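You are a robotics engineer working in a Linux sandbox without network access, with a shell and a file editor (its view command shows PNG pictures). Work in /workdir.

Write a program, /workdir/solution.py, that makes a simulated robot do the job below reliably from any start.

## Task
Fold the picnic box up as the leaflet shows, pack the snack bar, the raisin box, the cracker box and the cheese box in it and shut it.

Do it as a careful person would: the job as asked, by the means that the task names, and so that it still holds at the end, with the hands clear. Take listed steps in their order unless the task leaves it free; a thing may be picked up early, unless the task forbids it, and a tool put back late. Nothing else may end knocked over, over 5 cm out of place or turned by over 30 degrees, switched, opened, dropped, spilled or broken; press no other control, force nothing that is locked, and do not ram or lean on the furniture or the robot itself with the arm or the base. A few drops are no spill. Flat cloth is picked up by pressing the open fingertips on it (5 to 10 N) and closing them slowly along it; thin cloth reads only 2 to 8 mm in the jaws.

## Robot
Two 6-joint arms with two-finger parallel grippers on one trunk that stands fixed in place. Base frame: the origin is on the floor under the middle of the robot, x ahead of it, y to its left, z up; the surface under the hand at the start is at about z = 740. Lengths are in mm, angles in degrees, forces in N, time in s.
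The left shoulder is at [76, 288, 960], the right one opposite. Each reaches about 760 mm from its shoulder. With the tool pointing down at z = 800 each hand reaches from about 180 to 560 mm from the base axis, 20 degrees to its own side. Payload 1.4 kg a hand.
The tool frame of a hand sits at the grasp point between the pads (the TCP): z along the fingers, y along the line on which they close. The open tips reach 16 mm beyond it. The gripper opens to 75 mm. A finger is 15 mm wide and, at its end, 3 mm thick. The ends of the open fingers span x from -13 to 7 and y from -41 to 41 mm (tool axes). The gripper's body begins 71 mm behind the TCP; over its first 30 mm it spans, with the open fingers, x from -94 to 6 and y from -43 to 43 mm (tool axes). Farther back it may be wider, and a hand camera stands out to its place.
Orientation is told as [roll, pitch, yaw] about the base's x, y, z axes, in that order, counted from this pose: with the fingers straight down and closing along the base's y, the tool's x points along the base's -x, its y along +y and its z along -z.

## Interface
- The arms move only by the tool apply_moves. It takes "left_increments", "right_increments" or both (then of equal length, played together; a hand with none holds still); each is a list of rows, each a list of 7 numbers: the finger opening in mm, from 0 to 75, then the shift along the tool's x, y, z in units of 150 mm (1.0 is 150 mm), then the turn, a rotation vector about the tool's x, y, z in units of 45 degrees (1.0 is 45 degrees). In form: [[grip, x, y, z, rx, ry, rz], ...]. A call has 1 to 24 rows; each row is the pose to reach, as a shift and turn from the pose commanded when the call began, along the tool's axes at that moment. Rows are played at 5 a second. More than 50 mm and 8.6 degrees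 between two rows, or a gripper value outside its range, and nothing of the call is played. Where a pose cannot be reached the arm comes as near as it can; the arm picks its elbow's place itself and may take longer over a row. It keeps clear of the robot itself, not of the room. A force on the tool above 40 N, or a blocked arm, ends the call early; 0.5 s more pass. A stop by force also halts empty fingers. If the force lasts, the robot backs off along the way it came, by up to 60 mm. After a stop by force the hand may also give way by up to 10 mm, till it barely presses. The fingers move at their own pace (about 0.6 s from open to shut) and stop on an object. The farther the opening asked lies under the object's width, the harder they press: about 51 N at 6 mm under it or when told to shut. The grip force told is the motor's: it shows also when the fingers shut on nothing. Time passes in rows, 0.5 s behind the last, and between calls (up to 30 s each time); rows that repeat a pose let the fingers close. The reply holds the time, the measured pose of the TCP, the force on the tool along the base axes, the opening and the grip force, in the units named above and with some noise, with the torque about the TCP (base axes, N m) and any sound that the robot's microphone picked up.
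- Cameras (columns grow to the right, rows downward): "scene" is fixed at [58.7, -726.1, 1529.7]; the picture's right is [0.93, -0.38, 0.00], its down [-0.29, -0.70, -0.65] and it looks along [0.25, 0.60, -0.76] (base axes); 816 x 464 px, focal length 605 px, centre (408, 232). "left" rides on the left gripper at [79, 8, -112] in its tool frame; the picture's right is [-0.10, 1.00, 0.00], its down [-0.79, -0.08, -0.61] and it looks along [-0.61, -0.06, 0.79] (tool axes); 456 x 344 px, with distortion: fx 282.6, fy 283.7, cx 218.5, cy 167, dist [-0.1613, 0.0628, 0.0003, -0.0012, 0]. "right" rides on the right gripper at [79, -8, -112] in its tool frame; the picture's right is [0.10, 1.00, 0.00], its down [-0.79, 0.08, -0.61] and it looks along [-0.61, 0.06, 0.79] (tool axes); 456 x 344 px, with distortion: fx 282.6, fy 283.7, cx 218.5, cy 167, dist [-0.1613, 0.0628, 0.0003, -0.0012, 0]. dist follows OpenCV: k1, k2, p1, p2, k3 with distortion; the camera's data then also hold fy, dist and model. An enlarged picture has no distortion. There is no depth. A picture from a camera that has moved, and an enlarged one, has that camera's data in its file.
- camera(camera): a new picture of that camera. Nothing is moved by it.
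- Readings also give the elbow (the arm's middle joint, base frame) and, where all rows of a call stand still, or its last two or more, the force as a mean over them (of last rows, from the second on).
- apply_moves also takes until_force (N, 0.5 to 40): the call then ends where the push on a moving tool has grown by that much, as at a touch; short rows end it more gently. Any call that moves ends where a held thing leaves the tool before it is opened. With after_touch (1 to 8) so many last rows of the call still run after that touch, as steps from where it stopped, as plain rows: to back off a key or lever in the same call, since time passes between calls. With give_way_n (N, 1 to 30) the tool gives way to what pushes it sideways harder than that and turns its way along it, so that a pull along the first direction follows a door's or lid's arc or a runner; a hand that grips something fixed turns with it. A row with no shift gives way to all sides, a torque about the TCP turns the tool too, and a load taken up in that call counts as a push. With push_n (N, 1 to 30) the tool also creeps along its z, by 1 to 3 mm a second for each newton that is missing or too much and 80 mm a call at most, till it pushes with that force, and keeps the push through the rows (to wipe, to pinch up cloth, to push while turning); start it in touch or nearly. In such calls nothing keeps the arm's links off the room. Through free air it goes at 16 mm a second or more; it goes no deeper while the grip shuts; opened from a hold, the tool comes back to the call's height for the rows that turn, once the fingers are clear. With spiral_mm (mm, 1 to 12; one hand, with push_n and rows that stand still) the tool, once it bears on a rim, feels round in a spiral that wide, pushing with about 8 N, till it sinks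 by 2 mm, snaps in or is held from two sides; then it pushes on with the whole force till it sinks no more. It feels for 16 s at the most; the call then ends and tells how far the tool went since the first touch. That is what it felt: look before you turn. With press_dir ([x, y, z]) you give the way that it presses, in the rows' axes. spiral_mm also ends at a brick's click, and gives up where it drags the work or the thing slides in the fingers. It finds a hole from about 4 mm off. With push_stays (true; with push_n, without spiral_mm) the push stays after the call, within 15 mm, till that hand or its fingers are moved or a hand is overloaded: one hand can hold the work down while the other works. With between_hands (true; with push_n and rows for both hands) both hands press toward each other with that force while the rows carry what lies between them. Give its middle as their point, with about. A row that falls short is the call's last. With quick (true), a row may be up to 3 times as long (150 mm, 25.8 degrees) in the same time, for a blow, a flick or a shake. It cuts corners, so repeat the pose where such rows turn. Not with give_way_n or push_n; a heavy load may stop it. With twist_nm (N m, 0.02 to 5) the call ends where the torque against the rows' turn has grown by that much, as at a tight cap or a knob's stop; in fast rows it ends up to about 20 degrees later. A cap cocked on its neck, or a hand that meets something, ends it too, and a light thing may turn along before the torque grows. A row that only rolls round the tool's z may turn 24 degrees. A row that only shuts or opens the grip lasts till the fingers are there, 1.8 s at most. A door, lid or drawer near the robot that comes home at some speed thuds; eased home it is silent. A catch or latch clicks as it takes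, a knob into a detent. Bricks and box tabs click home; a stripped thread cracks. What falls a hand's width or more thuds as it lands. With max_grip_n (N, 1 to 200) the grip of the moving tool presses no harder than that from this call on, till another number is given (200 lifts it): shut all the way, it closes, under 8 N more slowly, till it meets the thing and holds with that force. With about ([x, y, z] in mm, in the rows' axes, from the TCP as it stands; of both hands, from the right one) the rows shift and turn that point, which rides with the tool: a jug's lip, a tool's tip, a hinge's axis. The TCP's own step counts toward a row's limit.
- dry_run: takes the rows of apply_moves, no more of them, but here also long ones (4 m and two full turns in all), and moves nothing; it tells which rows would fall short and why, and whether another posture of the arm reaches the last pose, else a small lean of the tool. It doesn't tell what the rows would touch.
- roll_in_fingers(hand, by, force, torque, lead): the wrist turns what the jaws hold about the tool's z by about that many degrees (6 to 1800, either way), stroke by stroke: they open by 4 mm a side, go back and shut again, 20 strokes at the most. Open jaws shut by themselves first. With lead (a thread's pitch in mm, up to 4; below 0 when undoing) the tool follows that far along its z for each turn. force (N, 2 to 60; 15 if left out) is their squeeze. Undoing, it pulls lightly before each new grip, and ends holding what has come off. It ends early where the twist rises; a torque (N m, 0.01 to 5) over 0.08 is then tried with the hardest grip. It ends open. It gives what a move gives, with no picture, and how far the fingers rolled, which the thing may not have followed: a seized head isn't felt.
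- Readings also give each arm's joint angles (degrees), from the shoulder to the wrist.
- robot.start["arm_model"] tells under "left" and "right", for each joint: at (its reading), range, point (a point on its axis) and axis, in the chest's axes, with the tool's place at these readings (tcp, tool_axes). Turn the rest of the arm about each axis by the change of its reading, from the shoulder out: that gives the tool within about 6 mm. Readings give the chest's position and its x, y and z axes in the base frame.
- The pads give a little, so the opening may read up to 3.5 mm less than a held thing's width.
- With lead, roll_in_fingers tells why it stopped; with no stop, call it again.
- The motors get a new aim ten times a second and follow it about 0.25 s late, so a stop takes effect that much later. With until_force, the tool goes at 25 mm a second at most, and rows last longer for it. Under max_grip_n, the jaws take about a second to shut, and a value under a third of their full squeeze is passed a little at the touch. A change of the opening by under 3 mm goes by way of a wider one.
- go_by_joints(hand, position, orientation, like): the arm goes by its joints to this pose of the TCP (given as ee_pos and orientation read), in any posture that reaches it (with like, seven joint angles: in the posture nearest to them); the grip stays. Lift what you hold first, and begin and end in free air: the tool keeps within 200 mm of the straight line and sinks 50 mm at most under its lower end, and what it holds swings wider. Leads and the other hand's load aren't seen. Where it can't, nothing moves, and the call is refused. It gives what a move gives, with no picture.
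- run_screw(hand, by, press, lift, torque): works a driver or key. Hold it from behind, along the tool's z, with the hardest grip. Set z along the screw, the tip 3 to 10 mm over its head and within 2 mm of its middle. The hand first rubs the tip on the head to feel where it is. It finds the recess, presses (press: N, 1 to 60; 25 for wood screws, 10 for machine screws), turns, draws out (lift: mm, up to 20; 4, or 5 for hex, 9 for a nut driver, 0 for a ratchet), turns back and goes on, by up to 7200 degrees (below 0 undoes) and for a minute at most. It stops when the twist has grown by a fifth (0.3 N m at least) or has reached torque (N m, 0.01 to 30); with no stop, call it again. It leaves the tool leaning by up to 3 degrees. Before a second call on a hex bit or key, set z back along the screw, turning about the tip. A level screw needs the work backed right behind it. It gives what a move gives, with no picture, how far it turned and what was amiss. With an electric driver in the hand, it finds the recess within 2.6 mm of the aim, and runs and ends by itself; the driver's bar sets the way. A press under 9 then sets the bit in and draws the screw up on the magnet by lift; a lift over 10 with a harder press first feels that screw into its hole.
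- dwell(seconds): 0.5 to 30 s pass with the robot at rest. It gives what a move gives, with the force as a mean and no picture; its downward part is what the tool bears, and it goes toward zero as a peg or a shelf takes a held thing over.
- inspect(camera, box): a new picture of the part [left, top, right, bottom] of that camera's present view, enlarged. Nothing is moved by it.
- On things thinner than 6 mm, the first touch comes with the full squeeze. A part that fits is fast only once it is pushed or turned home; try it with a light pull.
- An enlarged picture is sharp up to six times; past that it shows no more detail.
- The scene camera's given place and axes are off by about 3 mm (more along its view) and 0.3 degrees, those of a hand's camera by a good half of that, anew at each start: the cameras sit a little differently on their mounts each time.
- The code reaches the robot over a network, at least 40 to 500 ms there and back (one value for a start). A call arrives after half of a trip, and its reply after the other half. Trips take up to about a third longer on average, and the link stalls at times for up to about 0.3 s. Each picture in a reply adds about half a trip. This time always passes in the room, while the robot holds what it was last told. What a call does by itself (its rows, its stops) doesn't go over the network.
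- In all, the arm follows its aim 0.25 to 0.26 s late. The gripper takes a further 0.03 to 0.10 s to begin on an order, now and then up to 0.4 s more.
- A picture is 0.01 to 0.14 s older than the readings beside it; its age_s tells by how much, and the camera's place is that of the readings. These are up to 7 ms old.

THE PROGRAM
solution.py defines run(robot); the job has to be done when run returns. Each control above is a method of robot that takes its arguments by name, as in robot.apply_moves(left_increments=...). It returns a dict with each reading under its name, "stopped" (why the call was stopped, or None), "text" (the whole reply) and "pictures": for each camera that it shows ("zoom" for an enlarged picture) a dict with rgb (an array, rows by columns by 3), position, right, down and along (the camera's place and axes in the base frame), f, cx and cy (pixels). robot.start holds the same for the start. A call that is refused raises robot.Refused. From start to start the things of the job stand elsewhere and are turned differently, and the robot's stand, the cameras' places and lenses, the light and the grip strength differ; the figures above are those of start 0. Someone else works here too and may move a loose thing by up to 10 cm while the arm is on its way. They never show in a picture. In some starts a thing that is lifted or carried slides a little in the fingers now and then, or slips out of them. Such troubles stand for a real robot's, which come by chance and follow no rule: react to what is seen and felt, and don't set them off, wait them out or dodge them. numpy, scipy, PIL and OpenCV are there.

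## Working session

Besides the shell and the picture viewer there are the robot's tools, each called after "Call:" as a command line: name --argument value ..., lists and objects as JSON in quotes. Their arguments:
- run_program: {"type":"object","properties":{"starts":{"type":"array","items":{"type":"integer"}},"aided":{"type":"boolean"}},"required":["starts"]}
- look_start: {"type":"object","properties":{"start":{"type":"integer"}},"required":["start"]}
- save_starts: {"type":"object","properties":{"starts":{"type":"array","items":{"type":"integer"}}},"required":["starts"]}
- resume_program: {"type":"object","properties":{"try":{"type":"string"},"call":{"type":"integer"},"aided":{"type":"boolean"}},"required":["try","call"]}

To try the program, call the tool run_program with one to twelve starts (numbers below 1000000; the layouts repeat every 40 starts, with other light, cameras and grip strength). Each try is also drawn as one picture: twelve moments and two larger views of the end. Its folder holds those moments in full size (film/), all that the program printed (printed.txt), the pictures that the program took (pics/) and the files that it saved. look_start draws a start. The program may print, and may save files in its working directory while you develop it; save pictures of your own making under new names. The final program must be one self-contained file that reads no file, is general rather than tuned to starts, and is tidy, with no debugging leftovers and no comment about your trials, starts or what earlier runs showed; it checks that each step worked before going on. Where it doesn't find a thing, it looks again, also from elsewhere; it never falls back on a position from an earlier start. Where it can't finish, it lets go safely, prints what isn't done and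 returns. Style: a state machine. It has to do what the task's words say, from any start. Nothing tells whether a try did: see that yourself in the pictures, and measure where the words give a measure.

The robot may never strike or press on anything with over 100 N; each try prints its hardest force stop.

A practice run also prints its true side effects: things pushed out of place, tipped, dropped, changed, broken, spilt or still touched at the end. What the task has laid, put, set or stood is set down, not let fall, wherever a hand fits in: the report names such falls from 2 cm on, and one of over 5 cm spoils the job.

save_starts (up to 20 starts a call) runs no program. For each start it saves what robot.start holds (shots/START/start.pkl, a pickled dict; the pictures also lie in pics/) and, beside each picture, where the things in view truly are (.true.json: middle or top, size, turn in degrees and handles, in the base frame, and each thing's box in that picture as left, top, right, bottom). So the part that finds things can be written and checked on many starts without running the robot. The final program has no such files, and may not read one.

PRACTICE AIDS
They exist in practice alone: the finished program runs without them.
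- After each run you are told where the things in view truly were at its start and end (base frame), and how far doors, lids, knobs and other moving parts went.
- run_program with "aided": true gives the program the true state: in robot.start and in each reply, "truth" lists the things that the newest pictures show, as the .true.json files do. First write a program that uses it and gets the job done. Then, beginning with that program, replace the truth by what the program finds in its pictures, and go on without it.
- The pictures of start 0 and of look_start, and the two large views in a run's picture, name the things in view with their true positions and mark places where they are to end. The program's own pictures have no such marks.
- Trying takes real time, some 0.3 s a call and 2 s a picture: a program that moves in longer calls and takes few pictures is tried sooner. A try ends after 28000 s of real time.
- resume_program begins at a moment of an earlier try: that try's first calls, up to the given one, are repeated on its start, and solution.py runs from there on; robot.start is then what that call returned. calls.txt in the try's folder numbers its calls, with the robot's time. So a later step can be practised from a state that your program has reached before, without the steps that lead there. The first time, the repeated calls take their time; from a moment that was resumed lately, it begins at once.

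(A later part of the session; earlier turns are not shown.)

```bash
cd /workdir && wc -l src/*.py && cat mk.py
```

```text
   80 src/base.py
   81 src/dev.py
   26 src/e1.py
   29 src/exp.py
   52 src/exp0.py
   50 src/geo.py
  132 src/hand.py
  429 src/job.py
  102 src/model.py
  171 src/rig.py
  207 src/view.py
 1359 total
"""mk.py [LAST] [snapfile [FIRST]]: build a development solution.py"""
import sys,os
a=sys.argv[1:]+['']*3
src=''.join(open(f'/workdir/src/{n}.py').read() for n in('base','model','geo','view','hand','snack','rig','job') if os.path.exists(f'/workdir/src/{n}.py'))
src+=f"\nLAST={a[0]!r}\nFIRST={a[2]!r}\nSNAP={open(a[1]).read() if a[1] else ''!r}\n"+open('/workdir/src/dev.py').read()
if a[2].startswith('exp'): src+='\n'+open('/workdir/src/exp.py').read()
open('/workdir/solution.py','w').write(src)
```

```bash
cd /workdir && cat src/base.py src/model.py src/geo.py
```

```text
from collections import namedtuple

import cv2
import numpy as np
from scipy.spatial.transform import Rotation as Rot

DOWN = np.diag([-1.0, 1.0, -1.0])
HANDS = ("left", "right")
EX, EY, EZ = np.eye(3)
Pose = namedtuple("Pose", "p R grip push", defaults=[np.zeros(3)])


class Trouble(Exception):
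    """A step did not work out."""


def vec(*a):
    return np.array(a, float)


def unit(v):
    return np.asarray(v, float) / np.linalg.norm(v)


def rot(axis, deg):
    return cv2.Rodrigues(unit(axis) * np.radians(deg))[0]


def expm(w):
    return cv2.Rodrigues(np.asarray(w, float))[0]


def logm(R):
    return cv2.Rodrigues(R)[0].ravel()


def axes(z, x):
    """Tool axes with the fingers along z and the camera's side as near to x as can be."""
    z = unit(z)
    x = unit(x - z * (z @ np.asarray(x, float)))
    return np.column_stack([x, np.cross(z, x), z])


class Arm:
    """Kinematics of one arm, in the base frame."""

    def __init__(self, start, hand):
        m = start["arm_model"][hand]
        C, c = np.array(start["chest axes"]).T, np.array(start["chest position"])
        use = [0, 1, 3, 4, 5, 6]
        self.q0 = np.array(m["at"])[use]
        self.lo, self.hi = (np.array(m["range"])[use] + (2, -2)).T
        self.point = np.array(m["point"])[use] @ C.T + c
        self.axis = np.array([unit(a) for a in np.array(m["axis"])[use] @ C.T])
        self.tcp = C @ m["tcp"] + c
        self.tool = Rot.from_matrix(C @ np.array(m["tool_axes"]).T).as_matrix()

    def chain(self, q):
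        R, t, points, dirs = np.eye(3), np.zeros(3), [], []
        for p, a, d in zip(self.point, self.axis, np.radians(q - self.q0)):
            points.append(R @ p + t)
            dirs.append(R @ a)
            R = R @ expm(a * d)
            t = points[-1] - R @ p
        return R @ self.tcp + t, R @ self.tool, np.array(points), np.array(dirs)

    def solve(self, p, R, q=None):
        """Joint angles for a pose, and by how much they miss it (mm and degrees); at a joint's end the turn gives way."""
        q = self.q0.copy() if q is None else q.copy()
        for _ in range(40):
            p1, R1, points, dirs = self.chain(q)
            e = np.r_[p - p1, 40 * cv2.Rodrigues(R @ R1.T)[0].ravel()]
            J = np.vstack([np.cross(dirs, p1 - points).T, 40 * dirs.T])
            d = np.linalg.solve(J.T @ J + 10 * np.eye(6), J.T @ e)
            J[:, ((q <= self.lo) & (d < 0)) | ((q >= self.hi) & (d > 0))] = 0
            d = np.degrees(np.linalg.solve(J.T @ J + 10 * np.eye(6), J.T @ e))
            if np.abs(d).max() < 0.01:
                break
            q = np.clip(q + d * min(1, 20 / np.abs(d).max()), self.lo, self.hi)
        return q, np.linalg.norm(e[:3]) + np.degrees(np.linalg.norm(e[3:]) / 40)


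TABLE = 740.0
BOARD = 3.0


def blank():
    """The panels of the flat blank: name -> (parent, hinge point, outward direction, outline).

    The box frame has u from the front wall to the lid and v to the left, from the middle of the floor."""
    def both_ways(half):
        return half + [(u, -v) for u, v in half[::-1]]

    ear = [(70, 105), (127.2, 105), (124.6, 142), (111.4, 167.2), (70, 167.2)]
    wing = [(132, 96.5), (253.3, 96.5), (234, 151), (187, 151), (164, 138), (145, 123), (134.6, 108)]
    panels = {
        "floor": (None, (0, 0), (1, 0), both_ways([(-66.5, 108.2), (66.5, 108.2)])),
        "front": ("floor", (-66.5, 0), (-1, 0), both_ways([(-129, 105), (-66.5, 105)])),
        "back": ("floor", (66.5, 0), (1, 0), both_ways([(66.5, 105), (129.5, 105)])),
        "lid": ("back", (129.5, 0), (1, 0), both_ways([(129.5, 96.5), (259, 96.5)])),
        "tuck": ("lid", (259, 0), (1, 0), both_ways([(259, 92.5), (297, 92.5), (307, 88), (314, 80), (316.4, 72)])),
    }
    for side, s in (("left", 1), ("right", -1)):
        for name, parent, v0, outline in (
            ("front ear", "front", 105, [(-u, v) for u, v in ear]),
            ("back ear", "back", 105, ear),
            ("wing", "lid", 96.5, wing),
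            ("outer", "floor", 108.2, [(-68, 108.2), (68, 108.2), (68, 171.3), (-68, 171.3)]),
            ("top", side + " outer", 171.3, [(-63.5, 171.3), (63.5, 171.3), (63.5, 178.2), (-63.5, 178.2)]),
            ("inner", side + " top", 178.2, [(-63.4, 178.2), (63.4, 178.2), (60.7, 239), (-60.7, 239)]),
        ):
            panels[side + " " + name] = (parent, (0, s * v0), (0, s), [(u, s * v) for u, v in outline])
    out = {}
    for name, (parent, hinge, way, outline) in panels.items():
        outline = np.array(outline, float)
        if cv2.contourArea(outline.astype(np.float32), oriented=True) < 0:
            outline = outline[::-1]
        out[name] = (parent, vec(*hinge, BOARD / 2), vec(*way, 0), outline)
    return out


PANELS = blank()
NAMES = list(PANELS)


def within(outline, uv, margin=0.0):
    """Which of these points lie in a convex outline, grown by the margin."""
    side = np.roll(outline, -1, 0) - outline
    normal = np.c_[side[:, 1], -side[:, 0]] / np.linalg.norm(side, axis=1)[:, None]
    return (uv @ normal.T - (outline * normal).sum(1) <= margin).all(1)


def cut_edges():
    """Points along the blank's cut edges: panel number, place and outward normal."""
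    rows = []
    for i, name in enumerate(NAMES):
        outline = PANELS[name][3]
        for a, b in zip(outline, np.roll(outline, -1, 0)):
            n = max(1, round(np.linalg.norm(b - a) / 6))
            along = unit(b - a)
            rows += [(i, *(a + (b - a) * (k + 0.5) / n), along[1], -along[0]) for k in range(n)]
    rows = np.array(rows)
    u, v = np.abs(rows[:, 1:3]).T
    free = ~np.any([within(p[3], rows[:, 1:3] + 6 * rows[:, 3:5]) for p in PANELS.values()], 0)
    notch = (rows[:, 1] < -128) & (v < 13)
    tabs = (v > 238) & (u > 19) & (u < 51)
    rows = list(rows[free & ~notch & ~tabs])
    rows += [(NAMES.index("front"), -129 + 10 * np.cos(a), 10 * np.sin(a), -np.cos(a), -np.sin(a)) for a in (-1, -0.5, 0, 0.5, 1)]
    rows = np.array(rows)
    return rows[:, 0].astype(int), rows[:, 1:3], rows[:, 3:5]


EDGE_PANEL, EDGE_AT, EDGE_NORMAL = cut_edges()


class Box:
    """Where the box stands and how far each crease is folded, in degrees."""

    def __init__(self, x, y, yaw, folds=None):
        self.x, self.y, self.yaw = x, y, yaw
        self.folds = dict(folds or {})

    def copy(self):
        return Box(self.x, self.y, self.yaw, self.folds)

    def way(self, u, v, z):
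        return rot(EZ, self.yaw) @ vec(u, v, z)

    def at(self, u, v, z):
        return vec(self.x, self.y, TABLE) + self.way(u, v, z)

    def local(self, p):
        return (p - vec(self.x, self.y, TABLE)) @ rot(EZ, self.yaw)

    def frames(self):
        """For each panel the turn and shift that take its flat points to the base frame."""
        out = {None: (rot(EZ, self.yaw), vec(self.x, self.y, TABLE))}
        for name, (parent, hinge, way, _) in PANELS.items():
            R, t = out[parent]
            fold = expm(vec(way[1], -way[0], 0) * np.radians(self.folds.get(name, 0.0)))
            out[name] = (R @ fold, t + R @ (hinge - fold @ hinge))
        return np.array([out[n][0] for n in NAMES]), np.array([out[n][1] for n in NAMES])


def hand_points(hand, grip):
    """Balls (x, y, z, radius) that cover a gripper, in its tool frame."""
    out = [(-43, 0, z, 31) for z in (-110, -135, -160)]
    out += [(79, 8 if hand == "left" else -8, -112, 20), (45, 0, -115, 8), (15, 0, -118, 8), (-80, 0, -100, 18)]
    out += [(x, y, -80, 11) for x in (-84, -55, -28, -3) for y in (-35, 0, 35)]
    for s in (-1, 1):
        for x, y, z, r in ((-1, 1, 13, 3), (0, 2, 2, 4), (-13, 2, 2, 4), (-2, 5, -15, 6), (-29, 5, -15, 6), (-4, 9, -35, 9),
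                           (-25, 9, -35, 9), (-45, 9, -35, 9), (-7, 14, -58, 12), (-35, 14, -58, 12), (-62, 14, -58, 12), (-88, 14, -62, 11)):
            out.append((x, s * (y + grip / 2), z, r))
    return np.array(out, float)


def arm_balls(arm, q, hand, grip):
    """Balls (x, y, z, radius) that cover a whole arm at these joint angles."""
    p, R, P, D = arm.chain(q)
    shoulder, elbow, wrist = P[1], P[2], P[3]
    along = unit(wrist - elbow)
    knee = elbow + 14 * along + 58 * np.cross(along, D[2])
    out = [np.r_[shoulder + (elbow - shoulder) * t, 36] for t in (0.2, 0.4, 0.6, 0.8)]
    out += [np.r_[elbow, 50], np.r_[knee, 45], np.r_[wrist, 44]]
    out += [np.r_[knee + (wrist - knee) * t, 35] for t in (0.2, 0.4, 0.6, 0.8)]
    centre = p + R @ vec(-43, 0, -167)
    out += [np.r_[P[4] + unit(P[4] - centre) * d, 35] for d in (0, 25)] + [np.r_[(wrist + P[4]) / 2, 36]]
    h = hand_points(hand, grip)
    return np.vstack([out, np.column_stack([h[:, :3] @ R.T + p, h[:, 3]])])


def gap(a, b):
    return (np.linalg.norm(a[:, None, :3] - b[None, :, :3], axis=2) - a[:, None, 3] - b[None, :, 3]).min()


def stand_gap(balls):
    """Distance of these balls from the robot's own platform and mast."""
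    d = np.maximum(np.abs(balls[:, :3] - vec(35, 0, 835)) - vec(120, 445, 27), 0)
    mast = np.hypot(balls[:, 0] + 40, balls[:, 1]) - 45
    return (np.minimum(np.linalg.norm(d, axis=1), mast) - balls[:, 3]).min()


def card_gaps(balls, box):
    """Distance of these balls from each panel."""
    out = []
    for R, t, name in zip(*box.frames(), NAMES):
        outline, c = PANELS[name][3], (balls[:, :3] - t) @ R
        side = np.roll(outline, -1, 0) - outline
        normal = np.c_[side[:, 1], -side[:, 0]] / np.linalg.norm(side, axis=1)[:, None]
        beside = np.maximum((c[:, :2] @ normal.T - (outline * normal).sum(1)).max(1), 0)
        out.append((np.hypot(beside, np.maximum(np.abs(c[:, 2] - BOARD / 2) - BOARD / 2, 0)) - balls[:, 3]).min())
    return np.array(out)
```

```bash
cd /workdir && cat src/rig.py
```

```text
class Rig:
    """Moves the two hands and takes pictures, in true poses, and knows what is in the way."""

    MARGINS = vec(18, 14, 45, 60, 14, 25)

    def __init__(self, robot):
        self.robot, self.reading = robot, robot.start
        self.hands = [Hand(robot.start, name) for name in HANDS]
        self.scene_error = np.zeros(6)
        self.box, self.snacks, self.leaflet = None, {}, None

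    def other(self, hand):
        return self.hands[hand is self.hands[0]]

    def play(self, rows, **options):
        """Play rows of (joint angles, opening) for each hand; False if the robot stopped on the way."""
        count = max(len(r) for r in rows.values())
        rows = {hand: r + r[-1:] * (count - len(r)) for hand, r in rows.items()}
        size = int(np.ceil(count / np.ceil(count / 24)))
        for first in range(0, count, size):
            call = {}
            for hand, r in rows.items():
                (p0, R0), hand.goal = hand.aim, None
                call[hand.name + "_increments"] = []
                for hand.q, hand.grip in r[first:first + size]:
                    hand.aim = p, R = hand.arm.chain(hand.q)[:2]
                    row = np.r_[np.clip(hand.grip, 0, 75), (p - p0) @ R0 / 150, np.degrees(logm(R0.T @ R)) / 45]
                    call[hand.name + "_increments"].append(row.tolist())
            self.reading = self.robot.apply_moves(**call, **options)
            if self.reading["stopped"] or any("out of reach" in key for key in self.reading):
                for hand in rows:
                    self.take_reading(hand)
                return False
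        return True

    def take_reading(self, hand):
        hand.q = hand.arm.solve(*read_pose(self.reading, hand.name), hand.q)[0]
        hand.aim = hand.arm.chain(hand.q)[:2]

    def joint_rows(self, hand, stops, step=44, turn=8.2):
        """Rows that lead by straight lines of the joints through these (joint angles, opening)."""
        rows = []
        for (q0, g0), (q1, g1) in zip(stops, stops[1:]):
            poses = [hand.arm.chain(q0 + (q1 - q0) * k)[:2] for k in np.linspace(0, 1, 5)]
            need = max(max(np.linalg.norm(b[0] - a[0]) / step, np.degrees(np.linalg.norm(logm(a[1].T @ b[1]))) / turn)
                       for a, b in zip(poses, poses[1:]))
            n = max(1, int(np.ceil(4 * need)))
            rows += [(q0 + (q1 - q0) * k / n, g0 + (g1 - g0) * k / n) for k in range(1, n + 1)]
        return rows

    def move(self, paths, step=20.0, turn=6.0, **options):
        """Lead each hand by straight lines through its poses, all in step."""
        stops = {hand: [(hand.q, hand.grip)] for hand in paths}
        legs = [list(zip([hand.pose()] + path, path)) for hand, path in paths.items()]
        for pairs in zip(*legs):
            need = max(max(np.linalg.norm(b.p - a.p) / step, np.degrees(np.linalg.norm(logm(a.R.T @ b.R))) / turn,
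                           np.linalg.norm((b.push - a.push) * vec(1, 1, 0.4)) / 2.5) for a, b in pairs)
            n = max(1, int(np.ceil(need - 0.01)))
            for hand, (a, b) in zip(paths, pairs):
                for k in np.arange(1, n + 1) / n:
                    q = hand.command(a.p + (b.p - a.p) * k, a.R @ expm(logm(a.R.T @ b.R) * k), stops[hand][-1][0])[2]
                    stops[hand].append((q + hand.strain(q, a.push + (b.push - a.push) * k), a.grip + (b.grip - a.grip) * k))
        done = self.play({hand: self.joint_rows(hand, s) for hand, s in stops.items()}, **options)
        for hand, path in paths.items():
            hand.goal = path[-1] if done else None
        return done

    def felt_pose(self, hand):
        """The true pose of the hand by its last reading."""
        return Pose(*hand.true_pose(*read_pose(self.reading, hand.name), hand.q), self.reading[hand.name + "_opening"])

    def force(self, hand):
        return np.array(self.reading[hand.name + "_wrist_force"])

    def lag(self, hand):
        """How far the hand is from where it is told to be."""
        return read_pose(self.reading, hand.name)[0] - hand.aim[0]

    def true_up(self, hand):
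        """In free air: make up for what the hand has fallen short of its command."""
        if np.linalg.norm(self.lag(hand)) > 3.5:
            goal = hand.q, hand.grip
            self.take_reading(hand)
            self.play({hand: self.joint_rows(hand, [(hand.q, hand.grip), goal])})

    def set_grip(self, hand, grip, **options):
        return self.play({hand: [(hand.q, grip)] * 2}, **options)

    def wait(self, seconds):
        self.reading = self.robot.dwell(seconds=seconds)

    def room(self, hand, q, grip, others=None):
        """The arm's distances from table, box, stand, other arm, snacks and leaflet."""
        balls = hand.balls(q, grip)
        out = np.full(6, 500.0)
        out[0] = (balls[:, 2] - balls[:, 3]).min() - TABLE
        out[2] = stand_gap(balls[4:])
        out[3] = gap(balls, self.other(hand).balls() if others is None else others)
        if self.box is not None:
            out[1] = card_gaps(balls[6:], self.box).min()
        if self.snacks:
            out[4] = gap(balls, np.vstack([snack.balls() for snack in self.snacks.values()]))
        if self.leaflet is not None:
            out[5] = gap(balls, self.leaflet)
        return out

    def reach(self, hand, pose, miss=1.5):
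        """Joint angles for a pose, or None if the arm can't take it."""
        q, off = hand.command(pose.p, pose.R, hand.arm.q0)[2:]
        return q if off <= miss else None

    def plan(self, hand, pose):
        """Rows that take the hand through free air to a pose, or None."""
        here, start = hand.pose(), (hand.q, hand.grip)
        goal = (hand.command(pose.p, pose.R, hand.arm.q0)[2], pose.grip)
        others = self.other(hand).balls()
        least = np.minimum(self.MARGINS, np.minimum(self.room(hand, *start, others), self.room(hand, *goal, others)) - 2)

        def aside(a, shift):
            return hand.command(a.p + shift, a.R, hand.arm.q0)[2], a.grip

        def free(a, b):
            n = int(np.abs(b[0] - a[0]).max() / 2.5) + 2
            shares = sorted(np.arange(1, n + 1) / n, key=lambda k: abs(k - 0.5))
            return all((self.room(hand, a[0] + (b[0] - a[0]) * k, a[1] + (b[1] - a[1]) * k, others) >= least).all() for k in shares)

        shifts = [vec(x, hand.side * y, z) for x, y, z in ((0, 0, 45), (0, 45, 45), (0, 0, 100), (-50, 60, 80), (0, 130, 90), (-60, 0, 170), (0, 200, 160))]
        leave = [start] + [s for s in (aside(here, d) for d in shifts + [-70 * here.R[:, 2]]) if free(start, s)]
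        enter = [goal] + [s for s in (aside(pose, d) for d in shifts + [-70 * pose.R[:, 2]]) if free(s, goal)]
        home = (hand.command(*self.rest_pose(hand)[:2], hand.arm.q0)[2], pose.grip)
        ways = [[start, a] + via + [b, goal] for a in leave for b in enter for via in ([], [home])]
        for way in sorted(ways, key=lambda w: sum(np.abs(b[0] - a[0]).max() for a, b in zip(w, w[1:]))):
            if all(free(a, b) for a, b in zip(way[1:-2], way[2:-1])):
                return self.joint_rows(hand, way[:1] + [b for a, b in zip(way, way[1:]) if b is not a])
        return None

    def rest_pose(self, hand, grip=None):
        return Pose(vec(310, hand.side * 460, 900), axes(-EZ, vec(-1, hand.side * 0.3, 0)), hand.grip if grip is None else grip)

    def travel(self, goals, **options):
        """Take hands through free air to their poses: together if they keep clear of each other, else in turn."""
        plans = {hand: self.plan(hand, pose) for hand, pose in goals.items()}
        if len(plans) == 2:
            (a, rows_a), (b, rows_b) = plans.items()
            if not (rows_a and rows_b) or any(
                    gap(a.balls(*rows_a[min(i, len(rows_a) - 1)]), b.balls(*rows_b[min(i, len(rows_b) - 1)])) < self.MARGINS[3]
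                    for i in range(max(len(rows_a), len(rows_b)))):
                for hand in sorted(goals, key=lambda h: -gap(h.balls(self.reach(h, goals[h], 50)), self.other(h).balls())):
                    self.travel({hand: goals[hand]}, **options)
                return
        if not all(plans.values()):
            raise Trouble("no free way for the %s hand" % next(iter(plans)).name)
        if not self.play(plans, **options):
            raise Trouble("a hand was stopped on its way")

    def look(self, hand, true=True):
        """A picture of a hand's camera, or of the scene camera for None."""
        name = hand.name if hand else "scene"
        picture = self.robot.camera(camera=name)["pictures"][name]
        if hand is None:
            view = View(picture)
            if true:
                view.R, view.p = view.R @ expm(np.radians(self.scene_error[3:])).T, view.p + self.scene_error[:3]
            return view
        hand.cast = hand.cast or colour_cast(picture["rgb"])
        view = View(picture, hand.cast)
        if true:
            view.R, view.p = hand.camera(hand.reading_of(view))
        return view
```

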